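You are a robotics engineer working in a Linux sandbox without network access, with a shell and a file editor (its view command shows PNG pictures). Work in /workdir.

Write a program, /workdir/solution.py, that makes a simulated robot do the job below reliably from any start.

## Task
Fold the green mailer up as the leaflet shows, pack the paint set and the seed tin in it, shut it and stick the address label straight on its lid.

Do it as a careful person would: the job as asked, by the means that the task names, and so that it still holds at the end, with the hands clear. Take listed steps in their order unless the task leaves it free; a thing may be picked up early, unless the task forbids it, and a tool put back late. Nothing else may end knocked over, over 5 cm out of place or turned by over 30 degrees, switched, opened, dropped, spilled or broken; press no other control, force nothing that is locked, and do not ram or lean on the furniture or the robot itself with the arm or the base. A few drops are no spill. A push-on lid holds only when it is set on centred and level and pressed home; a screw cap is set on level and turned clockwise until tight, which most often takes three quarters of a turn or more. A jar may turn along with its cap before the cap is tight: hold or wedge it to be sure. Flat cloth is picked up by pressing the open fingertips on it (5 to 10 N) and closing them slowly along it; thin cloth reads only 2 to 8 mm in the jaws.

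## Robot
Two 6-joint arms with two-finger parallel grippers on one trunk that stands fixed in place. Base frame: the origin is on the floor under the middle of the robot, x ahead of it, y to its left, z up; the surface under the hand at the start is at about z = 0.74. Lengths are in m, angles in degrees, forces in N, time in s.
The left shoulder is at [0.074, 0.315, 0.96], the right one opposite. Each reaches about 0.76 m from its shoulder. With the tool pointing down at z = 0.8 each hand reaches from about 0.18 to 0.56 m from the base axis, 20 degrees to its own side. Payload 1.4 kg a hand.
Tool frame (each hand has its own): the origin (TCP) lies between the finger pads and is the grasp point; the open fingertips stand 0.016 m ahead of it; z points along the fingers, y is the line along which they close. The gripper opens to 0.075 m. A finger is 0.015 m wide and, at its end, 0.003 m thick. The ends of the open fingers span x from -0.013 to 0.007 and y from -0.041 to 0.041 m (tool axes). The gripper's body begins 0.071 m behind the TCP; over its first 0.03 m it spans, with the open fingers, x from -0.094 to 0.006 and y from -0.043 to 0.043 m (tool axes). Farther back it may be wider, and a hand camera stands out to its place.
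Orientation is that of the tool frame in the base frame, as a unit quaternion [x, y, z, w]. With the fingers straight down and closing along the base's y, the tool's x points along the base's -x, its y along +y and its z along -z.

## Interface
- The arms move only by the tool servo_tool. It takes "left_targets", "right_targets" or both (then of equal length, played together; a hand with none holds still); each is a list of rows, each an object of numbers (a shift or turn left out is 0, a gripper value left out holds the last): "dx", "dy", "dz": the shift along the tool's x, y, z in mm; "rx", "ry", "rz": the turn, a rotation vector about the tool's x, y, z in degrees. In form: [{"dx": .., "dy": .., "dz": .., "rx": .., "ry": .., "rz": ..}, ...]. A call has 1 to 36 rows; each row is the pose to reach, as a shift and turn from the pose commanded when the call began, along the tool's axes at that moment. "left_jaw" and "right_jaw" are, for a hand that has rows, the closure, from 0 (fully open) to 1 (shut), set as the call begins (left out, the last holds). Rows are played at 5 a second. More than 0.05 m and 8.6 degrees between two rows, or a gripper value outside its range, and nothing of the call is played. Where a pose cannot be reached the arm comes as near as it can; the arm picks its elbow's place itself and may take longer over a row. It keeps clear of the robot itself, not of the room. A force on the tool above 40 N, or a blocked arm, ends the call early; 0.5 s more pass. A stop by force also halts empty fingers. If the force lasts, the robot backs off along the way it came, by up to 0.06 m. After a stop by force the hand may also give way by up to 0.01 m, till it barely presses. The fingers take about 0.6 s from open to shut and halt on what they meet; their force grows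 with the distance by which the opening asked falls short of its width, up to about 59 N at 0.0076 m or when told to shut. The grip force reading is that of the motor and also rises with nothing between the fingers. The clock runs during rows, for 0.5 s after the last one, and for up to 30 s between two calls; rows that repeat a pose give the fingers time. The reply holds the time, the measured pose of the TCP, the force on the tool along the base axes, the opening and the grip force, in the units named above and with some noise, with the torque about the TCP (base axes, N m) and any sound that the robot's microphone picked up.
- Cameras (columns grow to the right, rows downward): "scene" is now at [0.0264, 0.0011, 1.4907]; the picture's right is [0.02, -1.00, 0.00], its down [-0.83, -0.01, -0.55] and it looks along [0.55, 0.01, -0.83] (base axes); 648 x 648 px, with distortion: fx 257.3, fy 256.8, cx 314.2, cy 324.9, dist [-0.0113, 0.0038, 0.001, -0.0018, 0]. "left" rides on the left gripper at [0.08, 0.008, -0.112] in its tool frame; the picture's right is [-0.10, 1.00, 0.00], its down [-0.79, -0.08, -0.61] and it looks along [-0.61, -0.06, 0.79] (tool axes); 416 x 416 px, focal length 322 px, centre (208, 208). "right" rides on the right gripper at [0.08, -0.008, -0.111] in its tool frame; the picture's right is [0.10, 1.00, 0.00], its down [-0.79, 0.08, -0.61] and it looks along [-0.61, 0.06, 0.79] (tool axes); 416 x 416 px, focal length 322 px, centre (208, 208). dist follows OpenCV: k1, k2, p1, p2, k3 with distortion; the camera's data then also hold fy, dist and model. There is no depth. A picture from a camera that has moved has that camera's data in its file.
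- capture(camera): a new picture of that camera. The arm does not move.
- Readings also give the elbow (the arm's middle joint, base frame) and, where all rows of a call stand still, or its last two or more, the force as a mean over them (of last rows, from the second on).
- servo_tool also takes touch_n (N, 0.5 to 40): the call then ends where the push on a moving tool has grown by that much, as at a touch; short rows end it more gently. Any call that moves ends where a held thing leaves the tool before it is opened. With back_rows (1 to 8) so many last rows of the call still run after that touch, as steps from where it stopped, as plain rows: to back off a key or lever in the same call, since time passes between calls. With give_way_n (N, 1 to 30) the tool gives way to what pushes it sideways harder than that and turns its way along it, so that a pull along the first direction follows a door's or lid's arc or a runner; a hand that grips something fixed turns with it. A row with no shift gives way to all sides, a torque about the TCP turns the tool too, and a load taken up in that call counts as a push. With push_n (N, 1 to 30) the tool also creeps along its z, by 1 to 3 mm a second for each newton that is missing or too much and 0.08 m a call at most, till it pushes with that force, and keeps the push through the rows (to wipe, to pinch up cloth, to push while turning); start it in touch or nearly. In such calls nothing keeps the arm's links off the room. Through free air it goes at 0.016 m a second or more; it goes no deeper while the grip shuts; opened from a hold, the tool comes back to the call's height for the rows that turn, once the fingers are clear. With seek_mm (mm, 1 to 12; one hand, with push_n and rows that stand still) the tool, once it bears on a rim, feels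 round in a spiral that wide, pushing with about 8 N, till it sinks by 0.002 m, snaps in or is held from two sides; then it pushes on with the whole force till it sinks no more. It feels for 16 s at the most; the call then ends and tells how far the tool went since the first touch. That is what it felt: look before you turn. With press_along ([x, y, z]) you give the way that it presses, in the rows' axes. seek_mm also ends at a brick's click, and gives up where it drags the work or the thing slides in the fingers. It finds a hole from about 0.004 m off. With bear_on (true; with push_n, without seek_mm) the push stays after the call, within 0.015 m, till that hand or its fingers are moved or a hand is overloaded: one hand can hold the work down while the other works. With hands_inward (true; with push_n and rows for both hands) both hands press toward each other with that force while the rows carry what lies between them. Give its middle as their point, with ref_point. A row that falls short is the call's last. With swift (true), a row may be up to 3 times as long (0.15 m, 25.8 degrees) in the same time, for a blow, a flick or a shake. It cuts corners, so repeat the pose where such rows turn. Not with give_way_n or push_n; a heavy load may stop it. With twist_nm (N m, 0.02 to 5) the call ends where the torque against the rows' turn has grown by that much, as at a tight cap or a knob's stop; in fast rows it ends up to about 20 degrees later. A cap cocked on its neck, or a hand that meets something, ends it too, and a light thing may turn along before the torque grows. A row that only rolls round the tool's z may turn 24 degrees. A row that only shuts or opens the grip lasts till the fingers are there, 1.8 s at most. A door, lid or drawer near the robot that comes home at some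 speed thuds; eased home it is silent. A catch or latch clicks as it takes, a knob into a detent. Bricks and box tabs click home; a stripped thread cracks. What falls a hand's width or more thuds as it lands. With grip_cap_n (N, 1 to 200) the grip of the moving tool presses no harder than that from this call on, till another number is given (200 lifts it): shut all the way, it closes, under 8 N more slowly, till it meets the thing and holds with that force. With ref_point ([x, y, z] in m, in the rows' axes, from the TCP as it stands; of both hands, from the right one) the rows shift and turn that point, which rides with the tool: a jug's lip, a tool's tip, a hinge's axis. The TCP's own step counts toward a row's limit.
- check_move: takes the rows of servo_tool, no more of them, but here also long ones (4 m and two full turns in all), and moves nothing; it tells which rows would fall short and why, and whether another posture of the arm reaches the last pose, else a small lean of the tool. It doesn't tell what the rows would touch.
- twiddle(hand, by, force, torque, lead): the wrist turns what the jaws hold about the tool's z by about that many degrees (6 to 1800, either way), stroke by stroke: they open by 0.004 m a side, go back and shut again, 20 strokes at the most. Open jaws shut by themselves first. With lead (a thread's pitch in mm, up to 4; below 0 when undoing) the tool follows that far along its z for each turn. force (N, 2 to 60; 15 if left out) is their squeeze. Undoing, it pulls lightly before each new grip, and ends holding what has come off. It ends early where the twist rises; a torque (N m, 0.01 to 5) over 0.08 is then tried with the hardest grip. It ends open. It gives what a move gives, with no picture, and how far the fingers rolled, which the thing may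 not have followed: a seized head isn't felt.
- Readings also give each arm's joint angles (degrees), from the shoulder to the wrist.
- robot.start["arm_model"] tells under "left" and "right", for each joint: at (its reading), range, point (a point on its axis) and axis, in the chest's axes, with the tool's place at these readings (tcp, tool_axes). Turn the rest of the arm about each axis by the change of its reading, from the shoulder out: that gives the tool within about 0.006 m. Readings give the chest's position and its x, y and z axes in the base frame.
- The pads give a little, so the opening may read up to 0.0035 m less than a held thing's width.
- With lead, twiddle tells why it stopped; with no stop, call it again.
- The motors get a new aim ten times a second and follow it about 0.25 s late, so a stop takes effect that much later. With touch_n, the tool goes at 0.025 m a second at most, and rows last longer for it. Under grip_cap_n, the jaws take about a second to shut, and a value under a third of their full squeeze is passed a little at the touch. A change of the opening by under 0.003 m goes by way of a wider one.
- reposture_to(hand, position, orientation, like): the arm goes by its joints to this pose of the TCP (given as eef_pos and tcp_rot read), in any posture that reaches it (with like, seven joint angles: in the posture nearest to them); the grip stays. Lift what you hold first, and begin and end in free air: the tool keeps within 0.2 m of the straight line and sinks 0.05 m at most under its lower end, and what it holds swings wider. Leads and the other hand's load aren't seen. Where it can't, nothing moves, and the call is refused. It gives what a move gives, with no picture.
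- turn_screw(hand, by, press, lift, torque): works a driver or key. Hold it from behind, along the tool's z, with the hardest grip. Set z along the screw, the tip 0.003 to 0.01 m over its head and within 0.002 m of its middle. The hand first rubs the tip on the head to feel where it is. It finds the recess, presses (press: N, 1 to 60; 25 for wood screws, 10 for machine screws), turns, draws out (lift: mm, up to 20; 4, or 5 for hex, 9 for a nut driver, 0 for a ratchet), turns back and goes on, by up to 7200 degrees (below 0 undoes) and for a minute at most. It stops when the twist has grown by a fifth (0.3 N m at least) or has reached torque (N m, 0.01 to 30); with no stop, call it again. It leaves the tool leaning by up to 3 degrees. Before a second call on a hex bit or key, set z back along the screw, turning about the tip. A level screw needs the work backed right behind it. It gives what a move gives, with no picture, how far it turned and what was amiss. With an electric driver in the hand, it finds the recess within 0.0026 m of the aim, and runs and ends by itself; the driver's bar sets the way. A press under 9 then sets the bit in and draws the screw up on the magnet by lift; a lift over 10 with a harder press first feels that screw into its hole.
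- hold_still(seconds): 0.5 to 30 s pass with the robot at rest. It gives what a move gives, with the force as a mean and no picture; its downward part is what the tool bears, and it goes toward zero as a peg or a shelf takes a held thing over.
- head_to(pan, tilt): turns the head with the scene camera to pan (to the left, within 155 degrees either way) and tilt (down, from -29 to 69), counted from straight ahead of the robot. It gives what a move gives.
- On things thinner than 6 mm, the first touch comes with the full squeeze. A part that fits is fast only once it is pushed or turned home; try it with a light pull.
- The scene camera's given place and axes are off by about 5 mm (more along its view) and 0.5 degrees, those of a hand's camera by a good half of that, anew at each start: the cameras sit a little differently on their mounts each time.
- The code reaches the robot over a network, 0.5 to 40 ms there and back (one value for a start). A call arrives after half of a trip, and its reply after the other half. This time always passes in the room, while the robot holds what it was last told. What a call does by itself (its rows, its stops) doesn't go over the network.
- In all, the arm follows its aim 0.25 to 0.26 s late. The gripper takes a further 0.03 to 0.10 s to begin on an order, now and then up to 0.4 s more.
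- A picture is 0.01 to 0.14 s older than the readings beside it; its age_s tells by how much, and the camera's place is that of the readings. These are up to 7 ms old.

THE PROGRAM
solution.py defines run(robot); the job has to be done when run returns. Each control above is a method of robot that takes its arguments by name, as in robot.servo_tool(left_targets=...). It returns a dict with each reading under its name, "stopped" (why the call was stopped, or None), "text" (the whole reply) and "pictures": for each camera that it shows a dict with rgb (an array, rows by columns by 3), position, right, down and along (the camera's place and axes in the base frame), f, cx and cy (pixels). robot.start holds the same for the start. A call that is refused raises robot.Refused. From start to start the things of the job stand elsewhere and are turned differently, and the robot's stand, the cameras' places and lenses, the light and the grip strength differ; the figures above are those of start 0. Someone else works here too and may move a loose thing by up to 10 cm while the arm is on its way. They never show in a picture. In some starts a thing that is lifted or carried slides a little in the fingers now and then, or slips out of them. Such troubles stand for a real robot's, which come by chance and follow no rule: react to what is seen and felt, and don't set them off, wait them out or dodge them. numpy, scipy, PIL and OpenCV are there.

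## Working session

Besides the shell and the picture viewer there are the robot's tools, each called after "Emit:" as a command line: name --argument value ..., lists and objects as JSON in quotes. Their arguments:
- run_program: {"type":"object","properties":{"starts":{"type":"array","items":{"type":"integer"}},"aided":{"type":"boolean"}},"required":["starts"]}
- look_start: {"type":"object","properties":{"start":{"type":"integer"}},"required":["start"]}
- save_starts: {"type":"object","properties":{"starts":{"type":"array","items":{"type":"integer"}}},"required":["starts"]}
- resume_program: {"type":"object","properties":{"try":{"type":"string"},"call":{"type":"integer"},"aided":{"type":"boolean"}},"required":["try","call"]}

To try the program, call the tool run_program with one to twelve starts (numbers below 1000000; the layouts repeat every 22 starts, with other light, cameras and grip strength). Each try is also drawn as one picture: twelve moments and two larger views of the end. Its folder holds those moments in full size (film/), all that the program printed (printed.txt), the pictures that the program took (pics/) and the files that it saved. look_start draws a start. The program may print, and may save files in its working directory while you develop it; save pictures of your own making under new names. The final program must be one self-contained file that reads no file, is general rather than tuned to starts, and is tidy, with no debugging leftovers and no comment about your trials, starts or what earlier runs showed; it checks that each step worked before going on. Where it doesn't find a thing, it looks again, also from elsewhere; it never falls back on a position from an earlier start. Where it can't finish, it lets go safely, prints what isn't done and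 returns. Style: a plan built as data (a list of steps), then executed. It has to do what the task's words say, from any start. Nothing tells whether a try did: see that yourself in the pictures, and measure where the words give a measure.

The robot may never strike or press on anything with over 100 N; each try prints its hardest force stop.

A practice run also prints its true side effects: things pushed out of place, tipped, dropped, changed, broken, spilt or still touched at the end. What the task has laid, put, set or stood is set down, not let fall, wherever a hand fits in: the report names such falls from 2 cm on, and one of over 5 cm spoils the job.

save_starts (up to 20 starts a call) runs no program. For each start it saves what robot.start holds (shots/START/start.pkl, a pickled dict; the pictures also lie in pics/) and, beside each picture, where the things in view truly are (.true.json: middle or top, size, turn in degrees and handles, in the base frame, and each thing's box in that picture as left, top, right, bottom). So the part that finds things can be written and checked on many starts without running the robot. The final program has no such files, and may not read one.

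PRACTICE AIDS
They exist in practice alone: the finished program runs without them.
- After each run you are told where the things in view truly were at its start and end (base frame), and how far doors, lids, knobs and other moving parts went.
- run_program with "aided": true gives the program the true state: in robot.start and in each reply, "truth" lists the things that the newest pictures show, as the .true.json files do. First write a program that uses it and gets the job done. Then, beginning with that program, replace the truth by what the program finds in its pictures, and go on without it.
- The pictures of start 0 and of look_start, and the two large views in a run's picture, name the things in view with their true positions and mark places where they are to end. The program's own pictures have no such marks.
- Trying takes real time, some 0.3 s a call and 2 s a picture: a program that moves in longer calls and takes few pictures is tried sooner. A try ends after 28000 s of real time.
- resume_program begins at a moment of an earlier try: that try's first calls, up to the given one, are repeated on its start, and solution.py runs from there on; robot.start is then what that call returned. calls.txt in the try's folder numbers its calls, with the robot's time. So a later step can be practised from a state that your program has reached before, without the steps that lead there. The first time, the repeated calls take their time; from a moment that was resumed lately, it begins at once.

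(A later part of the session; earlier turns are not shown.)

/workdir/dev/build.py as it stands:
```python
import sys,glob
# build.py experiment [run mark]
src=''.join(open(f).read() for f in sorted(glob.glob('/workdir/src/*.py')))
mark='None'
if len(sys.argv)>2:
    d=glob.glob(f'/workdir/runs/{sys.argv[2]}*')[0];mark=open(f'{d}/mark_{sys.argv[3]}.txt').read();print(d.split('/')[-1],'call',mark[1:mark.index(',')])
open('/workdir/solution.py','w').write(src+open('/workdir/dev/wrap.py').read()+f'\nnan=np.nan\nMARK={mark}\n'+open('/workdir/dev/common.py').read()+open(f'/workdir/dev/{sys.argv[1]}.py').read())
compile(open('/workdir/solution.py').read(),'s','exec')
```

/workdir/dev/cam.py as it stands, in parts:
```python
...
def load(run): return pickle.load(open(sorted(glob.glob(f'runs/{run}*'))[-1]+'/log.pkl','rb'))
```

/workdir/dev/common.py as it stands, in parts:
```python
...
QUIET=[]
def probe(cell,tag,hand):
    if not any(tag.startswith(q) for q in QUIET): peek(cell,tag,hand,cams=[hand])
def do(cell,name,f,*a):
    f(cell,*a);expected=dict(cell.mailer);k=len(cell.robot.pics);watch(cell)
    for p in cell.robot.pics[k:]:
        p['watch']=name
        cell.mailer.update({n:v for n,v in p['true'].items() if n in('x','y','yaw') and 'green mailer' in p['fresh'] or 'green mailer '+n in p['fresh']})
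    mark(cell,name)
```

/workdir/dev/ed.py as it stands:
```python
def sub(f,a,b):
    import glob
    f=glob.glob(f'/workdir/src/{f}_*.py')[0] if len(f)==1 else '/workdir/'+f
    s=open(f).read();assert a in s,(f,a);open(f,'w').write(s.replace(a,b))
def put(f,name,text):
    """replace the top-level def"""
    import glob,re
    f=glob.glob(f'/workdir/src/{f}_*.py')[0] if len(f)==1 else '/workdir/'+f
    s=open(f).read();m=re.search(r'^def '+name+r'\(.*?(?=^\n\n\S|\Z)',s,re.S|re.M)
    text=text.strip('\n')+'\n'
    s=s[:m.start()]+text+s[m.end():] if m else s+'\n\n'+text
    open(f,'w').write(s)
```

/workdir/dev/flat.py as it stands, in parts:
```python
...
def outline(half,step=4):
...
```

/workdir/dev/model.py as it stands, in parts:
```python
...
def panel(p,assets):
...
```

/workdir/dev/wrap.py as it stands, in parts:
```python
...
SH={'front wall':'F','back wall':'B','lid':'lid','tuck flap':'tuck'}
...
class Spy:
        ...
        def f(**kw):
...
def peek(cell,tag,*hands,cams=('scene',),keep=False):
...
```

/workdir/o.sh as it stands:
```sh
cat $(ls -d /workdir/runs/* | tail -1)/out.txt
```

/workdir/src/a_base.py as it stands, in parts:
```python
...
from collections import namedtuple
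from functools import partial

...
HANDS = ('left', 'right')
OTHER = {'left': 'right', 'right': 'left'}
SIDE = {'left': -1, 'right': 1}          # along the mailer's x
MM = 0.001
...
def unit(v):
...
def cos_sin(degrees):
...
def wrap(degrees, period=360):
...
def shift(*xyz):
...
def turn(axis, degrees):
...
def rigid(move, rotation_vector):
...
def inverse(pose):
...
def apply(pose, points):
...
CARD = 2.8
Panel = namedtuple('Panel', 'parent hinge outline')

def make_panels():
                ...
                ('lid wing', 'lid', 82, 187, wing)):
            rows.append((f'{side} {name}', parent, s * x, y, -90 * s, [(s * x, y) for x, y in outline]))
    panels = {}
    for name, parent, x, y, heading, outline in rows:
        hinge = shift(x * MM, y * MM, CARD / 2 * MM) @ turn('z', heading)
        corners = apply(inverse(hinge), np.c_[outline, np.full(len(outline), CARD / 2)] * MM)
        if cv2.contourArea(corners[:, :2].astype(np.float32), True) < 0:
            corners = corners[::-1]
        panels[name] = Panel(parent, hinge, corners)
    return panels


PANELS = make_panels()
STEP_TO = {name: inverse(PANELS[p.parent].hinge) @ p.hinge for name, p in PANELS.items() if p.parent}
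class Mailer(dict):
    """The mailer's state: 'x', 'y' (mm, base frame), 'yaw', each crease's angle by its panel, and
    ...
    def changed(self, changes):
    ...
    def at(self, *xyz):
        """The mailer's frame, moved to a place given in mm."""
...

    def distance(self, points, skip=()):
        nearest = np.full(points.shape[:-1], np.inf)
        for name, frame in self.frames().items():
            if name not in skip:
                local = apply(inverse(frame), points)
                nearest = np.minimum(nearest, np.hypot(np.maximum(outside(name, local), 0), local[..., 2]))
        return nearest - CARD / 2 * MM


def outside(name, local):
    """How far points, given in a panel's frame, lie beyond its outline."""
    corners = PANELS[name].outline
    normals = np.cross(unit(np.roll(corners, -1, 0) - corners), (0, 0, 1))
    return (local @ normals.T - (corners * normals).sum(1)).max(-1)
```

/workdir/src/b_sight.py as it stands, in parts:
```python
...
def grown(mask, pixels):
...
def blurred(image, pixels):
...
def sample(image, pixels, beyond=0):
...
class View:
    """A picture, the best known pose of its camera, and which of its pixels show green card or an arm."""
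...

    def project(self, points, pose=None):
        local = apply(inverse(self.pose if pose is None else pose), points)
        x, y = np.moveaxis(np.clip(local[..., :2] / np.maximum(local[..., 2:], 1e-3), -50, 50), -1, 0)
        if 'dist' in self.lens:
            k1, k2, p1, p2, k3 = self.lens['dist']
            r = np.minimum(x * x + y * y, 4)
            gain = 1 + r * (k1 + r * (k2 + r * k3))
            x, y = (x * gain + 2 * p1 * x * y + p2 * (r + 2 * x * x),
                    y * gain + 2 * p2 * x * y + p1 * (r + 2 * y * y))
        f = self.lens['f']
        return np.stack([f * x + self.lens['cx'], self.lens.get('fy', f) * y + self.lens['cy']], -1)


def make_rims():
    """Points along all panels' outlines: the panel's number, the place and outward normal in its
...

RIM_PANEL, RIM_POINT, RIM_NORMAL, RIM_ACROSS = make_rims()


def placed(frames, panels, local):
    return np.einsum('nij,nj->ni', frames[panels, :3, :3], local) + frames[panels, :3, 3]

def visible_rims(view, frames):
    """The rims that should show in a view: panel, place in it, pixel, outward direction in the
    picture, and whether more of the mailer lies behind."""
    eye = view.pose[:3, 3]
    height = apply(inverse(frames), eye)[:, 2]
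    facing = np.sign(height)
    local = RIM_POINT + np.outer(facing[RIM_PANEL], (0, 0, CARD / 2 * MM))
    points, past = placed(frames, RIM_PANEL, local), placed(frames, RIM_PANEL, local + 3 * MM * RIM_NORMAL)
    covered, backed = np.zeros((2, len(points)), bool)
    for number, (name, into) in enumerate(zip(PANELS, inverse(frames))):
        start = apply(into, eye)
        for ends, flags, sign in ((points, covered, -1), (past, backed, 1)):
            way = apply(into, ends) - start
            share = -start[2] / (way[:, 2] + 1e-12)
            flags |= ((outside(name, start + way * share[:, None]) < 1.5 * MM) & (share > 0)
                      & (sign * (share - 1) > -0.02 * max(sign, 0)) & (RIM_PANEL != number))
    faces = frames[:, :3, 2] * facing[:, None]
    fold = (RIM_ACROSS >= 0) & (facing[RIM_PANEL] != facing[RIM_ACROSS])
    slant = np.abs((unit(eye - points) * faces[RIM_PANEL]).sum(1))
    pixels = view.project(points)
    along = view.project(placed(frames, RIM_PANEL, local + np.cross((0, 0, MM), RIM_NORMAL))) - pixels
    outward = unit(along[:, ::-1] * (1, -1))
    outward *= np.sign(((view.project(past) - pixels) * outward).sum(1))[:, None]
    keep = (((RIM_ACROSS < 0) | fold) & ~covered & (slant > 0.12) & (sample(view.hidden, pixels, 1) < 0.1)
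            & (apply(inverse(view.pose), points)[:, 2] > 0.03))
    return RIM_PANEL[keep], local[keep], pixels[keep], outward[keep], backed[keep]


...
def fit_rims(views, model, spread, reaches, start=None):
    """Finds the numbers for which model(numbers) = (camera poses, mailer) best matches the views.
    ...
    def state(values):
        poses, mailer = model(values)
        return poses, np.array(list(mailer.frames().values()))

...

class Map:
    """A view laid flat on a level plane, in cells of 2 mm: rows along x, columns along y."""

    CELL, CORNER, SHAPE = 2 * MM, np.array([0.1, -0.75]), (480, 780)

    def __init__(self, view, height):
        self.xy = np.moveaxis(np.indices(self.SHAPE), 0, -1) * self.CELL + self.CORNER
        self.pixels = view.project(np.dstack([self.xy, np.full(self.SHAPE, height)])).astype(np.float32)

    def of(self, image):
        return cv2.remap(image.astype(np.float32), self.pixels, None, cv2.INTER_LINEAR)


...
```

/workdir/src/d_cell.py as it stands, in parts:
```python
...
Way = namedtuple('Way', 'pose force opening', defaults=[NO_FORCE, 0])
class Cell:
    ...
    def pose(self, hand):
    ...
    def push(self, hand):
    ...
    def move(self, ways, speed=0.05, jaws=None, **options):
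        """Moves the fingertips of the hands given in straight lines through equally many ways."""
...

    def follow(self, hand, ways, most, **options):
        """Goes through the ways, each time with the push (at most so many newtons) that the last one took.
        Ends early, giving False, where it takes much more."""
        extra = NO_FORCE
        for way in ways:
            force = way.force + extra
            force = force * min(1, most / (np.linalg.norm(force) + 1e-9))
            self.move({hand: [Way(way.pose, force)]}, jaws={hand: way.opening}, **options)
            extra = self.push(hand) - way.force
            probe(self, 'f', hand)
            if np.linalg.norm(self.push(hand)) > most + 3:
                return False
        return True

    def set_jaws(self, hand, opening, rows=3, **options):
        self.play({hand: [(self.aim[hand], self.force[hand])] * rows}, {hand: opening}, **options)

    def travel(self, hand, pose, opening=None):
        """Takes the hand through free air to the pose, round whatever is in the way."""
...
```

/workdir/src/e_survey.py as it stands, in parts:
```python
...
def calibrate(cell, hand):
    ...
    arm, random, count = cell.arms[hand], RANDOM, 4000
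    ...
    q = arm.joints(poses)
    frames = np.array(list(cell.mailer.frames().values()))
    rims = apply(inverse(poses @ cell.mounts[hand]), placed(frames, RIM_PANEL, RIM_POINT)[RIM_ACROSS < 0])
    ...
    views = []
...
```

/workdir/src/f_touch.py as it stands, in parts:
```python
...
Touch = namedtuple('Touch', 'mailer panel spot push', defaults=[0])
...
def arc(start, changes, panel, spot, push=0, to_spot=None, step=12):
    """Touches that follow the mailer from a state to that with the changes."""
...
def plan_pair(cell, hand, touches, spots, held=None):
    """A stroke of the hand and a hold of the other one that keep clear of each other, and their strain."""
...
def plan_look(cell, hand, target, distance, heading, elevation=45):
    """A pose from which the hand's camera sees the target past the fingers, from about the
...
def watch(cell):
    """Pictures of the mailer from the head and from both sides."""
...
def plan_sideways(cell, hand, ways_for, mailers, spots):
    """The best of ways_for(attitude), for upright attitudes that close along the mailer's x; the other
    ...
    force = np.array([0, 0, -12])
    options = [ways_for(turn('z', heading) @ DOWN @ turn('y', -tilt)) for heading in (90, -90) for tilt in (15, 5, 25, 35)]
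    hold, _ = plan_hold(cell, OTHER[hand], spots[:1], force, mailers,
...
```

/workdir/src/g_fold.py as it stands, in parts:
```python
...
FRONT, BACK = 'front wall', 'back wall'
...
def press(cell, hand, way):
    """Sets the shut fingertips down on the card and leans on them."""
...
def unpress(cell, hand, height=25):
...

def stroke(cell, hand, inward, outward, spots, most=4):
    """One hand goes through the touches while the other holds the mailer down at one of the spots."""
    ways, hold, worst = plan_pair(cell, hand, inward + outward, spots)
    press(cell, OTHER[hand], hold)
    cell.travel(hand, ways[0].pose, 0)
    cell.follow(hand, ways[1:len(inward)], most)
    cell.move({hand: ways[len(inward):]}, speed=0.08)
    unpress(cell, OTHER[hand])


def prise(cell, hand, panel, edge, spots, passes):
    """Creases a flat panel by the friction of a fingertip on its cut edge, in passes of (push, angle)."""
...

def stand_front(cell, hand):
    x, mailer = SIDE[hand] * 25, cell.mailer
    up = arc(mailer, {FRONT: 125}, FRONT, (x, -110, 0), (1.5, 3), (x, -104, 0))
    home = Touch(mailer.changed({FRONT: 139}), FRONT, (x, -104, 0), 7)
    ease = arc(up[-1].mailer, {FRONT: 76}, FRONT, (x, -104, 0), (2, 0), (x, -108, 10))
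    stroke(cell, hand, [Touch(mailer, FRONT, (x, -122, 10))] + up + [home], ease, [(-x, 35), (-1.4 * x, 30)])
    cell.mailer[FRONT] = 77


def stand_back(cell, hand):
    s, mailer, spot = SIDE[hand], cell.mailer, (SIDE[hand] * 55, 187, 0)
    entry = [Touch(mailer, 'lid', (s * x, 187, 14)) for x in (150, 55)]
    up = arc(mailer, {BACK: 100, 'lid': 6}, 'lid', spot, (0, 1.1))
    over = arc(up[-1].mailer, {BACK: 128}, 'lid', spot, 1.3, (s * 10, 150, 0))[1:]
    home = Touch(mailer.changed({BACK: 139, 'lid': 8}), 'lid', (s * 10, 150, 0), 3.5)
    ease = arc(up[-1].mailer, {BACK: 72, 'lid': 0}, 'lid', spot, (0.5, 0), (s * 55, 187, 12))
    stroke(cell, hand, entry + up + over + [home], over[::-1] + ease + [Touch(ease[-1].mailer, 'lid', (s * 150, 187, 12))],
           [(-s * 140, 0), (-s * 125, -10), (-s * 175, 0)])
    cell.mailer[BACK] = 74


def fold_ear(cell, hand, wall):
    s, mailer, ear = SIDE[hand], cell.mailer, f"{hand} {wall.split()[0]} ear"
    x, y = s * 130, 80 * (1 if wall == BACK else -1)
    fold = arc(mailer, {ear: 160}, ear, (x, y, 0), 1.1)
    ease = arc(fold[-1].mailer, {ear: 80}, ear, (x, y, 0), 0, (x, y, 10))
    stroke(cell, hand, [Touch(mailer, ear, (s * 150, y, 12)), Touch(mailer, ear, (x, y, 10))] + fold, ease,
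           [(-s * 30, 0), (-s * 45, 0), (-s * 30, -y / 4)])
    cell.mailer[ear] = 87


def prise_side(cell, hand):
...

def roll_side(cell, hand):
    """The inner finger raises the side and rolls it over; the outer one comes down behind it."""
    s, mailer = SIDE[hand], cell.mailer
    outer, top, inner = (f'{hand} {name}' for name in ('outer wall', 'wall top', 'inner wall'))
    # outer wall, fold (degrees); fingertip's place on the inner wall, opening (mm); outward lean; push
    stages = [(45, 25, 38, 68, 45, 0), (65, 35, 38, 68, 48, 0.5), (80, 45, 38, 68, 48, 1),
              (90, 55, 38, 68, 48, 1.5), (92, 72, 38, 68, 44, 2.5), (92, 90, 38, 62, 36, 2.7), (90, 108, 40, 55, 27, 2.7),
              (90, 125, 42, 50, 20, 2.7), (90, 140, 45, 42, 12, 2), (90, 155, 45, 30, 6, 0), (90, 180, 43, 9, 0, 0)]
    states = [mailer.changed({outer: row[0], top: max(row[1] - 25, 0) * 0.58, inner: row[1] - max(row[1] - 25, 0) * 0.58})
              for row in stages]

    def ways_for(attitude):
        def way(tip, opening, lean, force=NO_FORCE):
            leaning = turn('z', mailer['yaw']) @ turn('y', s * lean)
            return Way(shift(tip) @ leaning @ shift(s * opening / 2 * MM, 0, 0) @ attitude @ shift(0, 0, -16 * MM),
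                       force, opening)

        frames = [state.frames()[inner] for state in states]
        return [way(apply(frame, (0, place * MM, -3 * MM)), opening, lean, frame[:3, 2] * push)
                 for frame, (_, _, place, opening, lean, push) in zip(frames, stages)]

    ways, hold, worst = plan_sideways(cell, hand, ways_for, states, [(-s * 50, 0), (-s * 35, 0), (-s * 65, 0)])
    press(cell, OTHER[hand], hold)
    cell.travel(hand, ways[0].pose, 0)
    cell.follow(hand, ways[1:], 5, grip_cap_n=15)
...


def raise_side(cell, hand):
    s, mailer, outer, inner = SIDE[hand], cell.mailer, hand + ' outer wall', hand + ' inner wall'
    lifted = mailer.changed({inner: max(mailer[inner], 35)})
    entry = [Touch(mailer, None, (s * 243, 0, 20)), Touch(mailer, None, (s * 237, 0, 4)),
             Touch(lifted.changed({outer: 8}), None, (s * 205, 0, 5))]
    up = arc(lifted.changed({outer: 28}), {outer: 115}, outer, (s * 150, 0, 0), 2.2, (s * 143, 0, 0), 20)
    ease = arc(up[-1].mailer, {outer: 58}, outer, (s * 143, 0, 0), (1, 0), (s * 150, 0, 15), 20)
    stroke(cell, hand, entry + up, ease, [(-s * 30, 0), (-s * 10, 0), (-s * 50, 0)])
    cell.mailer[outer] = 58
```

View /workdir/tmp/a.png

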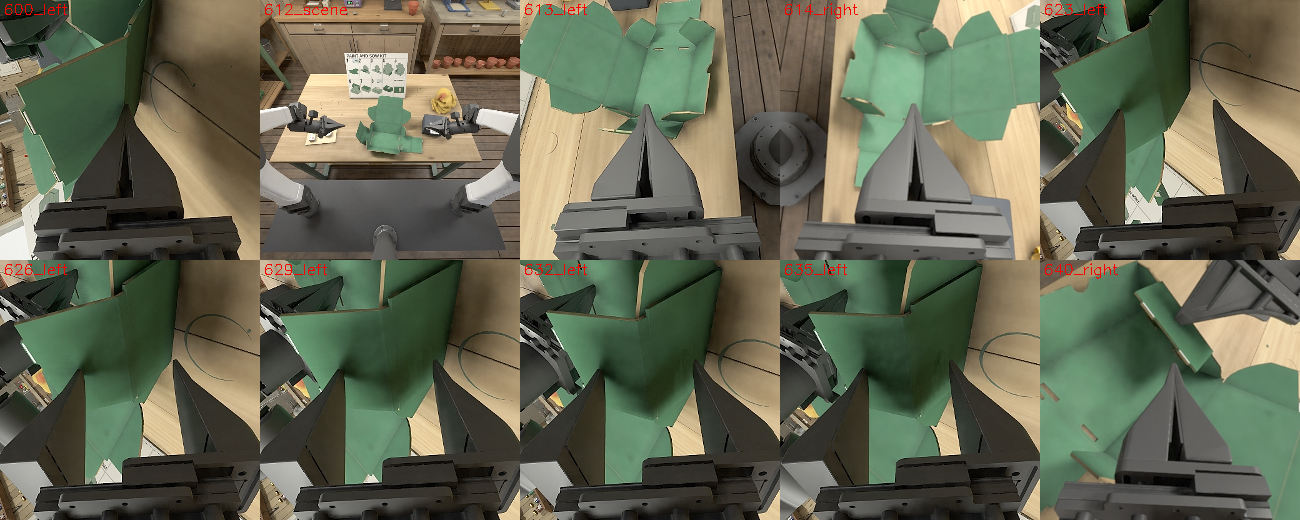

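```bash
cd /workdir && python3 - <<'E'
import sys;sys.path.insert(0,'dev')
from ed import *
sub('a',"'parent hinge outline')","'parent hinge outline sides')")
sub('a',"        panels[name] = Panel(parent, hinge, corners)\n","""        normals = np.cross(unit(np.roll(corners, -1, 0) - corners), (0, 0, 1))
        panels[name] = Panel(parent, hinge, corners, np.resize(np.c_[normals, (corners * normals).sum(1)], (8, 4)))
""")
put('a','outside','''
def outside(name, local):
    """How far points, given in a panel's frame, lie beyond its outline."""
    sides = PANELS[name].sides
    return (local @ sides[:, :3].T - sides[:, 3]).max(-1)
''')
sub('a',"    def distance(self, points, skip=()):","""    def stack(self):
        return np.array(list(self.frames().values()))

    def distance(self, points, skip=()):""")
sub('a','from functools import partial','from functools import cached_property, partial')
sub('b',"np.array(list(mailer.frames().values()))","mailer.stack()")
sub('e',"np.array(list(cell.mailer.frames().values()))","cell.mailer.stack()")
sub('b',"RIM_ACROSS = make_rims()\n","""RIM_ACROSS = make_rims()
SIDES = np.array([panel.sides for panel in PANELS.values()], np.float32)
CORNERS = np.array([np.vstack([panel.outline] + [panel.outline[-1]] * (8 - len(panel.outline))) for panel in PANELS.values()])
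""")
put('b','visible_rims','''
def visible_rims(view, frames, every=1):
    """The rims that should show in a view: panel, place in it, pixel, outward direction in the
    picture, and whether more of the mailer lies behind."""
    eye, into = view.pose[:3, 3], inverse(frames)
    eyes = apply(into, eye)
    facing = np.sign(eyes[:, 2])
    chosen = np.flatnonzero(((RIM_ACROSS < 0) | (facing[RIM_PANEL] != facing[RIM_ACROSS]))
                            & (np.arange(len(RIM_PANEL)) % every == 0))
    panels, normals = RIM_PANEL[chosen], RIM_NORMAL[chosen]
    local = RIM_POINT[chosen] + np.outer(facing[panels], (0, 0, CARD / 2 * MM))
    points, past = placed(frames, panels, local), placed(frames, panels, local + 3 * MM * normals)

    def crossings(ends):
        ways = into[:, :3, :3] @ (ends - eye).T
        share = -eyes[:, 2:] / (ways[:, 2] + 1e-12)
        beyond = (SIDES[..., :3] @ (eyes[..., None] + ways * share[:, None]).astype(np.float32) - SIDES[..., 3:]).max(1)
        return share * ((beyond < 1.5 * MM) & (np.arange(len(frames))[:, None] != panels))

    share = crossings(points)
    covered, backed = ((share > 0) & (share < 1)).any(0), (crossings(past) > 0.98).any(0)
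    slant = np.abs((unit(eye - points) * frames[panels, :3, 2]).sum(1))
    pixels, ahead, aside = view.project([points, placed(frames, panels, local + np.cross((0, 0, MM), normals)), past])
    outward = unit((ahead - pixels)[:, ::-1] * (1, -1))
    outward *= np.sign(((aside - pixels) * outward).sum(1))[:, None]
    keep = ~covered & (slant > 0.03) & (sample(view.hidden, pixels, 1) < 0.1) & ((points - eye) @ view.pose[:3, 2] > 0.03)
    return panels[keep], local[keep], pixels[keep], outward[keep], backed[keep]
''')
sub('b',"    def project(self",'''    @cached_property
    def edges(self):
        """For eight directions, how clear an edge of the card (0 to 1) lies near each pixel."""
        slopes = [np.gradient(self.tint) / (np.abs(blurred(self.tint, 2)) + 25), np.gradient(1.3 * np.log(self.light + 20))]
        maps = []
        for c, s in zip(*cos_sin(np.arange(8) * 22.5)):
            clear = np.max([np.abs(c * dx + s * dy) - np.abs(c * dy - s * dx) for dy, dx in slopes], 0)
            clear = np.clip(clear / 0.12 - 0.15, 0, 1) * grown(self.green, 2)
            maps.append(blurred(cv2.dilate(clear, np.ones((3, 3))), 1.2))
        return np.array(maps)

    @cached_property
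    def votes(self):
        """For each pixel, 1 for card, -1 against it, 0 where an arm hides it."""
        return (2 * self.body - 1) * (1 - self.hidden)

    def project(self''')
s=open('src/b_sight.py').read()
s=s.replace('''class Map:''','''def likeness(views, mailer, edges=True):
    """How well the mailer's outline and rims match the views, in cm of rim or cm2 of card."""
    frames, total = mailer.stack(), 0
    for view in views:
        filled = np.zeros(view.shape, np.uint8)
        for corners in np.round(view.project(apply(frames, CORNERS)) * 8).astype(np.int32):
            cv2.fillConvexPoly(filled, corners, 1, shift=3)
        pixel = np.linalg.norm(view.pose[:3, 3] - frames[0, :3, 3]) / view.lens['f'] * 100
        total += cv2.mean(view.votes, filled)[0] * cv2.countNonZero(filled) * pixel ** 2
        if edges:
            _, _, pixels, outward, _ = visible_rims(view, frames, 2)
            direction = np.round(np.degrees(np.arctan2(outward[:, 1], outward[:, 0])) / 22.5).astype(int) % 8
            columns, rows = np.round(pixels).astype(int).T
            total += (view.edges[direction, rows, columns] - 0.35).sum()
    return total


def fit_mailer(views, expected, creases):
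    """The mailer's place and the angles of these creases as the views show them."""
    keys, given = ['x', 'y', 'yaw', *creases], [view.pose for view in views]

    def slid(mailer):
        best = likeness(views, mailer, False)
        for step in (32, 16, 8, 4, 2):
            last = None
            while last is not mailer:
                last = mailer
                for key, size in (('x', 1), ('x', -1), ('y', 1), ('y', -1), ('yaw', 0.4), ('yaw', -0.4)):
                    tried = mailer.changed({key: mailer[key] + size * step})
                    if (score := likeness(views, tried, False)) > best + 0.5:
                        best, mailer = score, tried
        return mailer

    def swung(mailer, name):
        def score(angle):
            return likeness(views, mailer.changed({name: angle})) - 0.02 * abs(angle - expected[name])

        angle = max([mailer[name], *range(0, 181 if 'inner' in name else 121, 8)], key=score)
        return mailer.changed({name: max(angle + np.arange(-4, 5, 2), key=score)})

    def refined(mailer):
        def model(numbers):
            errors = numbers[len(keys):].reshape(-1, 2, 3)
            return ([pose @ rigid(move * MM, rotation) for pose, (move, rotation) in zip(given, errors)],
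                    mailer.changed({key: mailer[key] + n for key, n in zip(keys, numbers)}))

        spread = [20, 20, 10] + [10] * len(creases)
        for view in views:
            spread += [0.2] * 3 + [0.02] * 3 if view.joints is None else [2] * 3 + [0.5] * 3
        return model(fit_rims(views, model, spread, (6, 4, 3, 2))[0])[1]

    mailer = expected
    for _ in range(3):
        before, mailer = mailer, slid(mailer)
        for name in creases:
            mailer = swung(mailer, name)
        mailer = refined(mailer)
        if max(abs(mailer[key] - before[key]) for key in keys) < 6:
            break
    return mailer


class Map:''')
open('src/b_sight.py','w').write(s)
E
cat > dev/vis.py <<'E'
import sys,glob,pickle,time
exec(''.join(open(f).read() for f in sorted(glob.glob('/workdir/src/*.py')))+open('/workdir/dev/wrap.py').read())
def groups(run):
    P=pickle.load(open(glob.glob(f'/workdir/runs/{run}*')[0]+'/views.pkl','rb'));G={}
    for p in P:
        if 'watch' in p: G.setdefault(p['watch'],[]).append(p)
    return G
def mk(p):
    v=View(p['picture'],p['pose'],p['balls']);v.joints=None if p['cam']=='scene' else 1;return v
def truth(g):
    T={}
    for p in g:
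        T.update({n:p['true'][n] for n in SH if 'green mailer '+n in p['fresh']})
        if 'green mailer' in p['fresh']: T.update({n:p['true'][n] for n in ('x','y','yaw')})
    return T
def draw(v,m,S=520):
    c=v.project(m.at(0,40,30)[:3,3]);w=200 if v.joints is None else 416
    x,y=(c-w/2).astype(int) if v.joints is None else (0,0)
    im=cv2.resize(v.lens['rgb'][y:y+w,x:x+w,::-1],(S,S),interpolation=cv2.INTER_CUBIC)
    for p in visible_rims(v,m.stack())[2]: cv2.circle(im,tuple(((p-(x,y)+.5)*S/w).astype(int).tolist()),1,(0,0,255),-1)
    return im
if __name__=='__main__':
  for run in sys.argv[1:]:
    for name,g in groups(run).items():
        t=time.time();V=[mk(p) for p in g];e=Mailer(g[0]['mailer']);m=fit_mailer(V,e,[n for n in STEP_TO if 'top' not in n]);T=truth(g)
        print(run,name,f'{time.time()-t:.0f}s',' '.join(f"{SH.get(n,n)}={m[n]:.0f}"+(f"({m[n]-T[n]:+.0f})" if n in T else '') for n in ['x','y','yaw',*SH] if (abs(m[n]-T[n])>2.5 if n in T else abs(m[n])>2.5)))
E
python3 dev/vis.py 034 036 038 040
```

```text
034 near 2s Li=-4(-4) Ri=-4(-4)
034 wing 1s Li=-3(-3) Lw=27 Ri=-3(-3)
034 out 1s Lw=28
034 rear 2s F=32 Lw=28
036 out2 1s F=32 Lw=27
036 back1 2s F=32 B=45 Lw=27
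036 front 2s F=53 B=43 Li=3(+3) Lw=27
036 back2 2s F=53 B=65 tuck=4
036 lb 2s F=53 B=53 tuck=3 Li=3(+3)
036 lf 2s F=48 B=53 tuck=4
036 rb 2s F=48 B=40 tuck=3 Li=3(+3) Lw=26
036 rf 2s F=49 B=40 tuck=3 Lw=26
038 pl 2s F=49 B=41 Lo=-3(-3) Lt=9(+5) Lw=26
038 pr 2s F=49 B=42 tuck=3 Lw=26 Rt=9(+11) Ri=-5(-12)
040 raised 2s F=49 B=44 tuck=3 Lw=26
```

```bash
cd /workdir && python3 - <<'E'
import sys;sys.path.insert(0,'dev')
from ed import *
s=open('src/d_cell.py').read()
a=s.index('    def follow(');b=s.index('    def set_jaws(')
s=s[:a]+'''    def follow(self, hand, ways, most, **options):
        """Goes through the ways, each time with the push (at most so many newtons) that the last one took.
        Ends early where it takes much more; gives the number of ways gone."""
        extra = 0
        for gone, way in enumerate(ways, 1):
            planned, along = np.linalg.norm(way.force), unit(way.force)
            self.move({hand: [Way(way.pose, along * np.clip(planned + extra, 0, most))]}, jaws={hand: way.opening}, **options)
            extra = self.push(hand) @ along - planned
            probe(self, 'f', hand)
            if np.linalg.norm(self.push(hand)) > most + 6:
                break
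        return gone

'''+s[b:]
open('src/d_cell.py','w').write(s)
put('g','stroke','''
def stroke(cell, hand, inward, outward, spots, most=4):
    """One hand goes through the touches while the other holds the mailer down at one of the spots."""
    ways, hold, worst = plan_pair(cell, hand, inward + outward, spots)
    inward, outward = ways[:len(inward)], ways[len(inward):]
    press(cell, OTHER[hand], hold)
    cell.travel(hand, inward[0].pose, 0)
    gone = cell.follow(hand, inward[1:], most)
    cell.move({hand: outward if gone > len(inward) - 3 else [Way(way.pose) for way in inward[gone - 1::-1]]}, speed=0.08)
    unpress(cell, OTHER[hand])
''')
put('g','stand_front','''
def stand_front(cell, hand):
    x, mailer = SIDE[hand] * 25, cell.mailer
    up = arc(mailer, {FRONT: 146}, FRONT, (x, -110, 0), (1, 3), (x, -108, 0))
    ease = arc(up[-2].mailer, {FRONT: 76}, FRONT, (x, -108, 0), (2, 0), (x, -110, 10))
    stroke(cell, hand, [Touch(mailer, FRONT, (x, -122, 10))] + up, ease, [(-x, 35), (-1.4 * x, 30)], 6)
    cell.mailer[FRONT] = 77
''')
put('g','stand_back','''
def stand_back(cell, hand):
    s, mailer, spot = SIDE[hand], cell.mailer, (SIDE[hand] * 45, 175, 0)
    entry = [Touch(mailer, 'lid', (s * x, 175, 14)) for x in (150, 45)]
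    up = arc(mailer, {BACK: 137, 'lid': 10}, 'lid', spot, (0.3, 1.5))
    over = arc(up[-1].mailer, {BACK: 139, 'lid': 46}, 'lid', spot, 2.5)[1:]
    ease = arc(up[-1].mailer.changed({'lid': 28}), {BACK: 68, 'lid': 18}, 'lid', spot, (0.5, 0), (s * 45, 175, 12))
    stroke(cell, hand, entry + up + over, ease + [Touch(ease[-1].mailer, 'lid', (s * 150, 175, 12))],
           [(-s * 140, 0), (-s * 125, -10), (-s * 175, 0)])
    cell.mailer.update({BACK: 72, 'lid': 20})
''')
put('g','fold_ear','''
def fold_ear(cell, hand, wall):
    s, mailer, ear = SIDE[hand], cell.mailer, f"{hand} {wall.split()[0]} ear"
    x, y = s * 132, 72 * (1 if wall == BACK else -1)
    fold = arc(mailer, {ear: 155, wall: max(mailer[wall], 80)}, ear, (x, y, 0), 1.1, step=20)
    ease = arc(fold[-1].mailer, {ear: 75}, ear, (x, y, 0), 0, (x, y, 10))
    stroke(cell, hand, [Touch(mailer, ear, (s * 150, y * 1.1, 12)), Touch(mailer, ear, (x, y, 10))] + fold, ease,
           [(-s * 30, 0), (-s * 45, 0), (-s * 30, -y / 4)], 2.5)
    cell.mailer[ear] = 82
''')
put('dev/common.py','do','''
def do(cell,name,f,*a):
    f(cell,*a);k=len(cell.robot.pics);V=watch(cell);T={}
    cell.mailer=m=fit_mailer(V,cell.mailer,[n for n in STEP_TO if 'top' not in n])
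    for p in cell.robot.pics[k:]:
        p['watch']=name
        T.update({n:v for n,v in p['true'].items() if n in('x','y','yaw') and 'green mailer' in p['fresh'] or 'green mailer '+n in p['fresh']})
    if not T: cell.mailer=Mailer(p['mailer'])
    mark(cell,name);print('     misfit',*[f'{SH.get(n,n)}{m[n]-T[n]:+.0f}' for n in T if abs(m[n]-T[n])>4])
''')
E
cat > dev/f8.py <<'E'
def main(cell):
    cell.mailer[FRONT]=33
    do(cell,'back2',stand_back,'left')
    do(cell,'front',stand_front,'left')
    for h in HANDS:
        for w in (BACK,FRONT): do(cell,h[0]+w[0],fold_ear,h,w);QUIET.append('f')
E
python3 dev/build.py f8 036 back1; python3 dev/fake.py | grep -v ' #[0-9]* '|tail -2
```

```text
036_start16 call 239
     misfit
 cpu 82
```

Emit:
resume_program --try "036_start16" --call 239 --aided true

```text
start 16: the program ran to its end; ended at 753 s after 293 calls; force stops 0; side effects: none; picture: runs/041_start16/film.png
truly, at the start (base frame, m): green mailer middle [0.44, 0.021, 0.741], turned -94.0 degrees; paint set middle [0.459, 0.448, 0.758], turned 6.0 degrees; green mailer inside top [0.444, 0.021, 0.743], turned -94.0 degrees; seed tin middle [0.468, 0.358, 0.758], turned 6.0 degrees; address label middle [0.467, -0.293, 0.815], turned -100.0 degrees; green mailer left front ear middle [0.36, 0.141, 0.741], turned to -0.0 degrees (shut 90.0, open 0.0); green mailer left wall top middle [0.45, 0.181, 0.741], turned to 0.0 degrees (shut 90.0, open 0.0); green mailer left inner wall middle [0.452, 0.215, 0.741], turned to 0.0 degrees (shut 90.0, open 0.0); green mailer left outer wall middle [0.447, 0.146, 0.741], turned to -0.0 degrees (shut 90.0, open 0.0); green mailer front wall middle [0.352, 0.026, 0.741], turned to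 0.0 degrees (shut 90.0, open 0.0); green mailer left back ear middle [0.533, 0.13, 0.741], turned to 0.0 degrees (shut 90.0, open 0.0); label feeder middle [0.511, -0.301, 0.777], turned -100.0 degrees; gift board middle [0.464, 0.4, 0.744], turned 6.0 degrees; green mailer back wall middle [0.528, 0.016, 0.741], turned to -0.0 degrees (shut 90.0, open 0.0); green mailer right inner wall middle [0.428, -0.173, 0.741], turned to 0.0 degrees (shut 90.0, open 0.0); green mailer right front ear middle [0.346, -0.088, 0.741], turned to -0.0 degrees (shut 90.0, open 0.0)
truly, at the end (base frame, m): green mailer middle [0.415, 0.005, 0.741], turned -97.0 degrees; paint set middle [0.459, 0.448, 0.758], turned 6.0 degrees; green mailer inside top [0.419, 0.004, 0.743], turned -97.0 degrees; seed tin middle [0.468, 0.358, 0.758], turned 6.0 degrees; address label middle [0.467, -0.293, 0.815], turned -100.0 degrees; green mailer right lid wing middle [0.494, -0.111, 0.853], turned to 0.1 degrees (shut 90.0, open 0.0); green mailer left lid wing middle [0.51, 0.097, 0.855], turned to 24.4 degrees (shut 90.0, open 0.0); green mailer left front ear middle [0.382, 0.106, 0.778], turned to 75.3 degrees (shut 90.0, open 0.0); green mailer right front ear middle [0.359, -0.084, 0.778], turned to 78.5 degrees (shut 90.0, open 0.0); green mailer right back ear middle [0.449, -0.095, 0.779], turned to 78.8 degrees (shut 90.0, open 0.0); green mailer right inner wall middle [0.391, -0.188, 0.742], turned to 0.5 degrees (shut 90.0, open 0.0); green mailer right wall top middle [0.395, -0.154, 0.742], turned to -0.5 degrees (shut 90.0, open 0.0); green mailer tuck flap middle [0.523, -0.009, 0.934], turned to 0.0 degrees (shut 90.0, open 0.0); green mailer left inner wall middle [0.438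, 0.197, 0.742], turned to -0.0 degrees (shut 90.0, open 0.0); green mailer left back ear middle [0.473, 0.094, 0.779], turned to 77.1 degrees (shut 90.0, open 0.0); green mailer right outer wall middle [0.399, -0.119, 0.742], turned to 0.1 degrees (shut 90.0, open 0.0)
truly, parts that move: green mailer left front ear turns from 90 (shut) to 0 (open) degrees: -0 at the start, -8.2 to 148.7 on the way, 75.3 at the end; green mailer left wall top turns from 90 (shut) to 0 (open) degrees: 0 at the start, 0 to 0.4 on the way, 0.3 at the end; green mailer left inner wall turns from 90 (shut) to 0 (open) degrees: 0 at the start, 0 to 0 on the way, -0 at the end; green mailer left outer wall turns from 90 (shut) to 0 (open) degrees: -0 at the start, -0 to 0.2 on the way, 0 at the end; green mailer front wall turns from 90 (shut) to 0 (open) degrees: 0 at the start, 0 to 139.2 on the way, 69.1 at the end; green mailer left back ear turns from 90 (shut) to 0 (open) degrees: 0 at the start, -9.7 to 151.4 on the way, 77.1 at the end; green mailer back wall turns from 90 (shut) to 0 (open) degrees: -0 at the start, -0 to 142 on the way, 65.8 at the end; green mailer right inner wall turns from 90 (shut) to 0 (open) degrees: 0 at the start, 0 to 0.8 on the way, 0.5 at the end
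```

```bash
cd /workdir && sh o.sh
```

```text
   way2 1.6 [lean80@-169 cam@-72] J5:9 Lw#14:1 ap243 sag1
   way3 1.1 [lean80@180 cam@-84] J5:3 Lw#9:12 ap228 sag2
stand_back strain 1.96 hold [lean40@0 cam@-0] [175.   0.] push [lean60@-167 cam@-60] [lean50@-180 cam@-80] [lean60@-167 cam@-76]
407 #250 f l[-45,167,56] e[0,-1,-1] F[-0.1,-0.4,-0.3] w0 x=405 y=9 yaw=-96 F=33 B=46 Lw=27
409 #253 f l[-44,155,73] e[1,1,1] F[-0.7,-1.7,-1.9] w0 
415 #256 f l[-45,131,92] e[0,1,-2] F[-1.4,-3.7,-0.6] w0 B=56
418 #259 f l[-41,105,112] e[4,-6,4] F[-0.5,-1.5,0.2] w0 tilt=3 B=70
420 #262 f l[-43,83,115] e[2,-2,-2] F[-0.5,-1.2,0.3] w0 B=81
422 #265 f l[-45,56,118] e[0,-3,-3] F[-0.0,-1.3,0.2] w0 B=94 lid=3
423 #268 f l[-46,32,116] e[-1,0,-2] F[0.1,-1.5,0.1] w0 tilt=0 B=104
424 #271 f l[-47,7,106] e[-2,-1,-4] F[0.1,-1.7,-0.3] w0 B=117
425 #274 f l[-48,-15,93] e[-3,-1,-4] F[0.4,-1.5,-0.9] w0 B=129
426 #277 f l[-47,-31,78] e[-2,2,-2] F[0.8,-1.2,-1.4] w0 B=45 lid=11
427 #280 f l[-47,-36,70] e[-2,3,-1] F[1.5,-0.9,-2.9] w0 lid=14 Rbe=-4
428 #283 f l[-48,-40,61] e[-3,3,-1] F[1.8,-0.4,-3.7] w0 lid=20 Rbe=-8
429 #286 f l[-47,-43,51] e[-2,3,-1] F[0.9,-0.7,-4.0] w0 lid=28 Lbe=-10 Rbe=-10
430 #289 f l[-48,-44,42] e[-3,3,-2] F[1.0,-0.2,-4.6] w0 B=142 lid=38 Lbe=0 Lw=24 Rbe=-12
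456 #304 == back2 B=80 lid=16 Lbe=-3 Rbe=-1
     misfit tuck+4
   hold0 1.1 [lean30@-22 cam@19] J6:54 lid#14:10 ap44 sag103
stand_front strain 1.48 hold [lean30@-22 cam@19] [35. 30.] push [lean40@-162 cam@175] [lean60@-167 cam@131] [lean60@-154 cam@126] [lean60@180 cam@131]
486 #317 f l[-24,-109,19] e[1,1,2] F[0.2,1.0,-0.6] w0 B=76 tuck=4
487 #320 f l[-26,-106,27] e[-1,-3,-2] F[-0.1,0.5,0.1] w0 F=39
488 #323 f l[-25,-108,32] e[0,-9,-5] F[0.1,2.0,0.1] w0 F=42
490 #326 f l[-24,-94,46] e[1,-6,1] F[1.8,3.8,-1.9] w0 F=58
490 #329 f l[-24,-73,54] e[1,3,3] F[0.2,3.1,0.2] w0 F=78
491 #332 f l[-25,-62,55] e[0,2,2] F[0.1,3.5,-0.5] w0 F=88
493 #335 f l[-26,-52,53] e[-1,2,-1] F[-0.9,2.8,-0.2] w0 F=100
494 #338 f l[-26,-44,51] e[-1,0,-1] F[0.5,3.3,-1.5] w0 F=109 Lbe=-1
495 #341 f l[-28,-33,46] e[-3,1,-3] F[-0.0,2.8,-2.1] w0 F=124
496 #344 f l[-28,-25,42] e[-3,0,-1] F[1.3,3.6,-3.7] w0 F=134
497 #347 f l[-23,-22,36] e[2,-4,0] F[0.6,4.9,-5.6] w0 F=139 Lfe=-8 Rfe=-8
525 #362 == front x=407 F=74 tuck=0 Lfe=-1 Lbe=-4 Rfe=-1
     misfit tuck+4
fold_ear strain 0.55 hold [lean20@-120 cam@-88] [ 30. -18.] push [lean50@-180 cam@-80] [lean60@-167 cam@-76] [lean60@-141 cam@-48] [lean60@-154 cam@-62]
553 #371 f l[-131,81,10] e[0,-1,-1] F[-0.3,-0.7,0.3] w0 lid=13 tuck=4 Lbe=-1
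555 #374 f l[-130,67,14] e[1,-5,1] F[-0.2,-0.3,0.2] w0 Lbe=2
556 #377 f l[-132,58,17] e[1,3,-1] F[-0.6,-1.6,0.6] w0 Lbe=13
557 #380 f l[-127,41,21] e[1,0,0] F[0.6,-1.5,0.4] w0 Lbe=35
558 #383 f l[-117,28,23] e[3,-2,0] F[0.8,-0.6,0.2] w0 Lbe=56
560 #386 f l[-106,21,23] e[1,0,-1] F[0.7,-0.3,0.5] w0 Lbe=74
561 #389 f l[-91,19,24] e[0,1,-1] F[0.7,-0.6,-0.0] w0 Lbe=92
563 #392 f l[-76,21,24] e[0,1,0] F[0.5,0.1,0.1] w0 Lbe=112
564 #395 f l[-64,27,22] e[0,0,0] F[0.4,0.2,0.0] w0 B=74 Lbe=131
565 #398 f l[-56,37,20] e[-1,1,-1] F[0.5,0.4,-0.1] w0 B=71 lid=15 Lbe=151
581 #409 == lb lid=13 tuck=0 Lbe=77 Lo=-2
     misfit tuck+4
fold_ear strain 0.12 hold [lean10@-0 cam@-0] [45.  0.] push [lean40@-144 cam@-7] [lean40@-162 cam@-22] [lean40@180 cam@-19]
632 #450 == lf F=68 Lfe=75
     misfit
fold_ear strain 0.57 hold [lean20@180 cam@164] [-45.   0.] push [lean20@60 cam@-88] [lean50@-30 cam@-87] [lean50@-60 cam@-117]
702 #491 == rb Rbe=79
     misfit
fold_ear strain 0.31 hold [lean10@-180 cam@-165] [-45.   0.] push [lean40@-0 cam@-143]
753 #532 == rf B=66 Rfe=78
     misfit
```

```bash
cd /workdir && python3 - <<'E'
import sys;sys.path.insert(0,'dev')
from ed import *
put('g','raise_side','''
def raise_side(cell, hand):
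    s, mailer, outer, inner = SIDE[hand], cell.mailer, hand + ' outer wall', hand + ' inner wall'
    lifted = mailer.changed({inner: max(mailer[inner], 35)})
    entry = [Touch(mailer, None, (s * 243, 0, 20)), Touch(mailer, None, (s * 237, 0, 4)),
             Touch(lifted.changed({outer: 8}), None, (s * 205, 0, 5))]
    up = arc(lifted.changed({outer: 28}), {outer: 110}, outer, (s * 154, 0, 0), 2, step=20)
    ease = arc(up[-1].mailer, {outer: 56}, outer, (s * 154, 0, 0), (1, 0), (s * 154, 0, 15), 20)
    stroke(cell, hand, entry + up, ease, [(-s * 30, 0), (-s * 10, 0), (-s * 50, 0)])
    cell.mailer[outer] = 58
''')
put('g','roll_side','''
def roll_side(cell, hand):
    """The inner finger raises the side and rolls it over; the outer one comes down behind it."""
    s, mailer = SIDE[hand], cell.mailer
    outer, top, inner = (f'{hand} {name}' for name in ('outer wall', 'wall top', 'inner wall'))
    rest, fold = mailer[outer], mailer[top] + mailer[inner]
    # outer wall, fold (degrees); fingertip's place on the inner wall, opening (mm); outward lean; push
    stages = [(rest - 12, fold, 44, 72, 48, 0), (rest, fold, 44, 72, 48, 0.3), ((rest + 90) / 2, fold + 8, 44, 72, 48, 0.7)]
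    stages += [(90, *row) for row in ((50, 44, 72, 48, 1.5), (70, 44, 72, 44, 2.3), (90, 44, 68, 36, 2.5), (108, 44, 60, 27, 2.5),
                                      (125, 44, 52, 20, 2.5), (140, 45, 41, 12, 2), (155, 45, 30, 6, 0), (180, 43, 9, 0, 0))
               if row[0] > fold + 12]
    states = [mailer.changed({outer: row[0], top: 15, inner: row[1] - 15}) for row in stages]

    def ways_for(attitude):
        return [Way(shift(apply(frame, (0, place * MM, -3 * MM))) @ turn('z', mailer['yaw']) @ turn('y', s * lean)
                    @ shift(s * opening / 2 * MM, 0, 0) @ attitude @ shift(0, 0, -16 * MM), frame[:3, 2] * push, opening)
                for state, (_, _, place, opening, lean, push) in zip(states, stages) for frame in [state.frames()[inner]]]

    ways, hold, worst = plan_sideways(cell, hand, ways_for, states, [(-s * 50, 0), (-s * 35, 0), (-s * 65, 0)])
    press(cell, OTHER[hand], hold)
    cell.travel(hand, ways[0].pose, ways[0].opening)
    cell.follow(hand, ways[1:], 5, grip_cap_n=15)
    cell.mailer = states[-1]
''')
sub('f','(15, 5, 25, 35)','(25, 15, 35, 5)')
sub('g','{ear: 155, wall: max(mailer[wall], 80)}','{ear: 146, wall: 86}')
E
cat > dev/f8.py <<'E'
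def main(cell):
    do(cell,'pl',prise_side,'left')
    do(cell,'pr',prise_side,'right')
    do(cell,'raised',raise_side,'left')
    roll_side(cell,'left')
    unpress(cell,'right');cell.travel('right', plan_look(cell, 'right', cell.mailer.at(-80,0,30)[:3,3], 0.3, -100));peek(cell,'e','left',cams=['right'])
    mark(cell,'rolled')
E
python3 dev/build.py f8 041 rf; python3 dev/fake.py | grep -v ' #[0-9]* '|tail -2
```

```text
041_start16 call 532
side 0 0.0 0.03181754859744865 [lean20@-120 cam@-88]
 cpu 31
```

Emit:
resume_program --try "041_start16" --call 532 --aided true

```text
start 16: the program ran to its end; ended at 932 s after 211 calls; force stops 0; side effects: kit box is still touched; kit box left side is still touched; kit box left inner is still touched; picture: runs/042_start16/film.png
truly, at the start (base frame, m): green mailer middle [0.44, 0.021, 0.741], turned -94.0 degrees; paint set middle [0.459, 0.448, 0.758], turned 6.0 degrees; green mailer inside top [0.444, 0.021, 0.743], turned -94.0 degrees; seed tin middle [0.468, 0.358, 0.758], turned 6.0 degrees; address label middle [0.467, -0.293, 0.815], turned -100.0 degrees; green mailer left front ear middle [0.36, 0.141, 0.741], turned to -0.0 degrees (shut 90.0, open 0.0); green mailer left wall top middle [0.45, 0.181, 0.741], turned to 0.0 degrees (shut 90.0, open 0.0); green mailer left inner wall middle [0.452, 0.215, 0.741], turned to 0.0 degrees (shut 90.0, open 0.0); green mailer left outer wall middle [0.447, 0.146, 0.741], turned to -0.0 degrees (shut 90.0, open 0.0); green mailer front wall middle [0.352, 0.026, 0.741], turned to 0.0 degrees (shut 90.0, open 0.0); green mailer left back ear middle [0.533, 0.13, 0.741], turned to 0.0 degrees (shut 90.0, open 0.0); label feeder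 middle [0.511, -0.301, 0.777], turned -100.0 degrees; gift board middle [0.464, 0.4, 0.744], turned 6.0 degrees; green mailer back wall middle [0.528, 0.016, 0.741], turned to -0.0 degrees (shut 90.0, open 0.0); green mailer right inner wall middle [0.428, -0.173, 0.741], turned to 0.0 degrees (shut 90.0, open 0.0); green mailer right front ear middle [0.346, -0.088, 0.741], turned to -0.0 degrees (shut 90.0, open 0.0)
truly, at the end (base frame, m): green mailer middle [0.415, 0.0, 0.741], turned -97.0 degrees; green mailer inside top [0.419, 0.0, 0.743], turned -97.0 degrees; seed tin middle [0.468, 0.358, 0.758], turned 6.0 degrees; address label middle [0.467, -0.293, 0.815], turned -100.0 degrees; green mailer left inner wall middle [0.423, 0.068, 0.791], turned to 112.8 degrees (shut 90.0, open 0.0); green mailer left wall top middle [0.426, 0.092, 0.808], turned to 17.9 degrees (shut 90.0, open 0.0); green mailer left outer wall middle [0.426, 0.093, 0.773], turned to 89.4 degrees (shut 90.0, open 0.0); green mailer left front ear middle [0.38, 0.095, 0.779], turned to 89.2 degrees (shut 90.0, open 0.0); green mailer right front ear middle [0.357, -0.089, 0.779], turned to 77.9 degrees (shut 90.0, open 0.0); green mailer right outer wall middle [0.401, -0.124, 0.742], turned to 0.1 degrees (shut 90.0, open 0.0); green mailer right back ear middle [0.455, -0.1, 0.78], turned to 78.2 degrees (shut 90.0, open 0.0); green mailer front wall middle [0.346, 0.008, 0.77], turned to 64.7 degrees (shut 90.0, open 0.0); green mailer right wall top middle [0.397, -0.159, 0.742], turned to -1.4 degrees (shut 90.0, open 0.0); green mailer back wall middle [0.487, -0.008, 0.769], turned to 59.6 degrees (shut 90.0, open 0.0); green mailer left lid wing middle [0.523, 0.091, 0.851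], turned to 24.4 degrees (shut 90.0, open 0.0); green mailer right inner wall middle [0.393, -0.193, 0.744], turned to 5.7 degrees (shut 90.0, open 0.0)
truly, parts that move: green mailer left front ear turns from 90 (shut) to 0 (open) degrees: -0 at the start, -8.2 to 148.7 on the way, 89.2 at the end; green mailer left wall top turns from 90 (shut) to 0 (open) degrees: 0 at the start, -0.4 to 17.9 on the way, 17.9 at the end; green mailer left inner wall turns from 90 (shut) to 0 (open) degrees: 0 at the start, 0 to 112.8 on the way, 112.8 at the end; green mailer left outer wall turns from 90 (shut) to 0 (open) degrees: -0 at the start, -0.1 to 102.7 on the way, 89.4 at the end; green mailer front wall turns from 90 (shut) to 0 (open) degrees: 0 at the start, 0 to 139.2 on the way, 64.7 at the end; green mailer left back ear turns from 90 (shut) to 0 (open) degrees: 0 at the start, -9.7 to 151.4 on the way, 89.4 at the end; green mailer back wall turns from 90 (shut) to 0 (open) degrees: -0 at the start, -0 to 142 on the way, 59.6 at the end; green mailer right inner wall turns from 90 (shut) to 0 (open) degrees: 0 at the start, 0 to 24.1 on the way, 5.7 at the end
```

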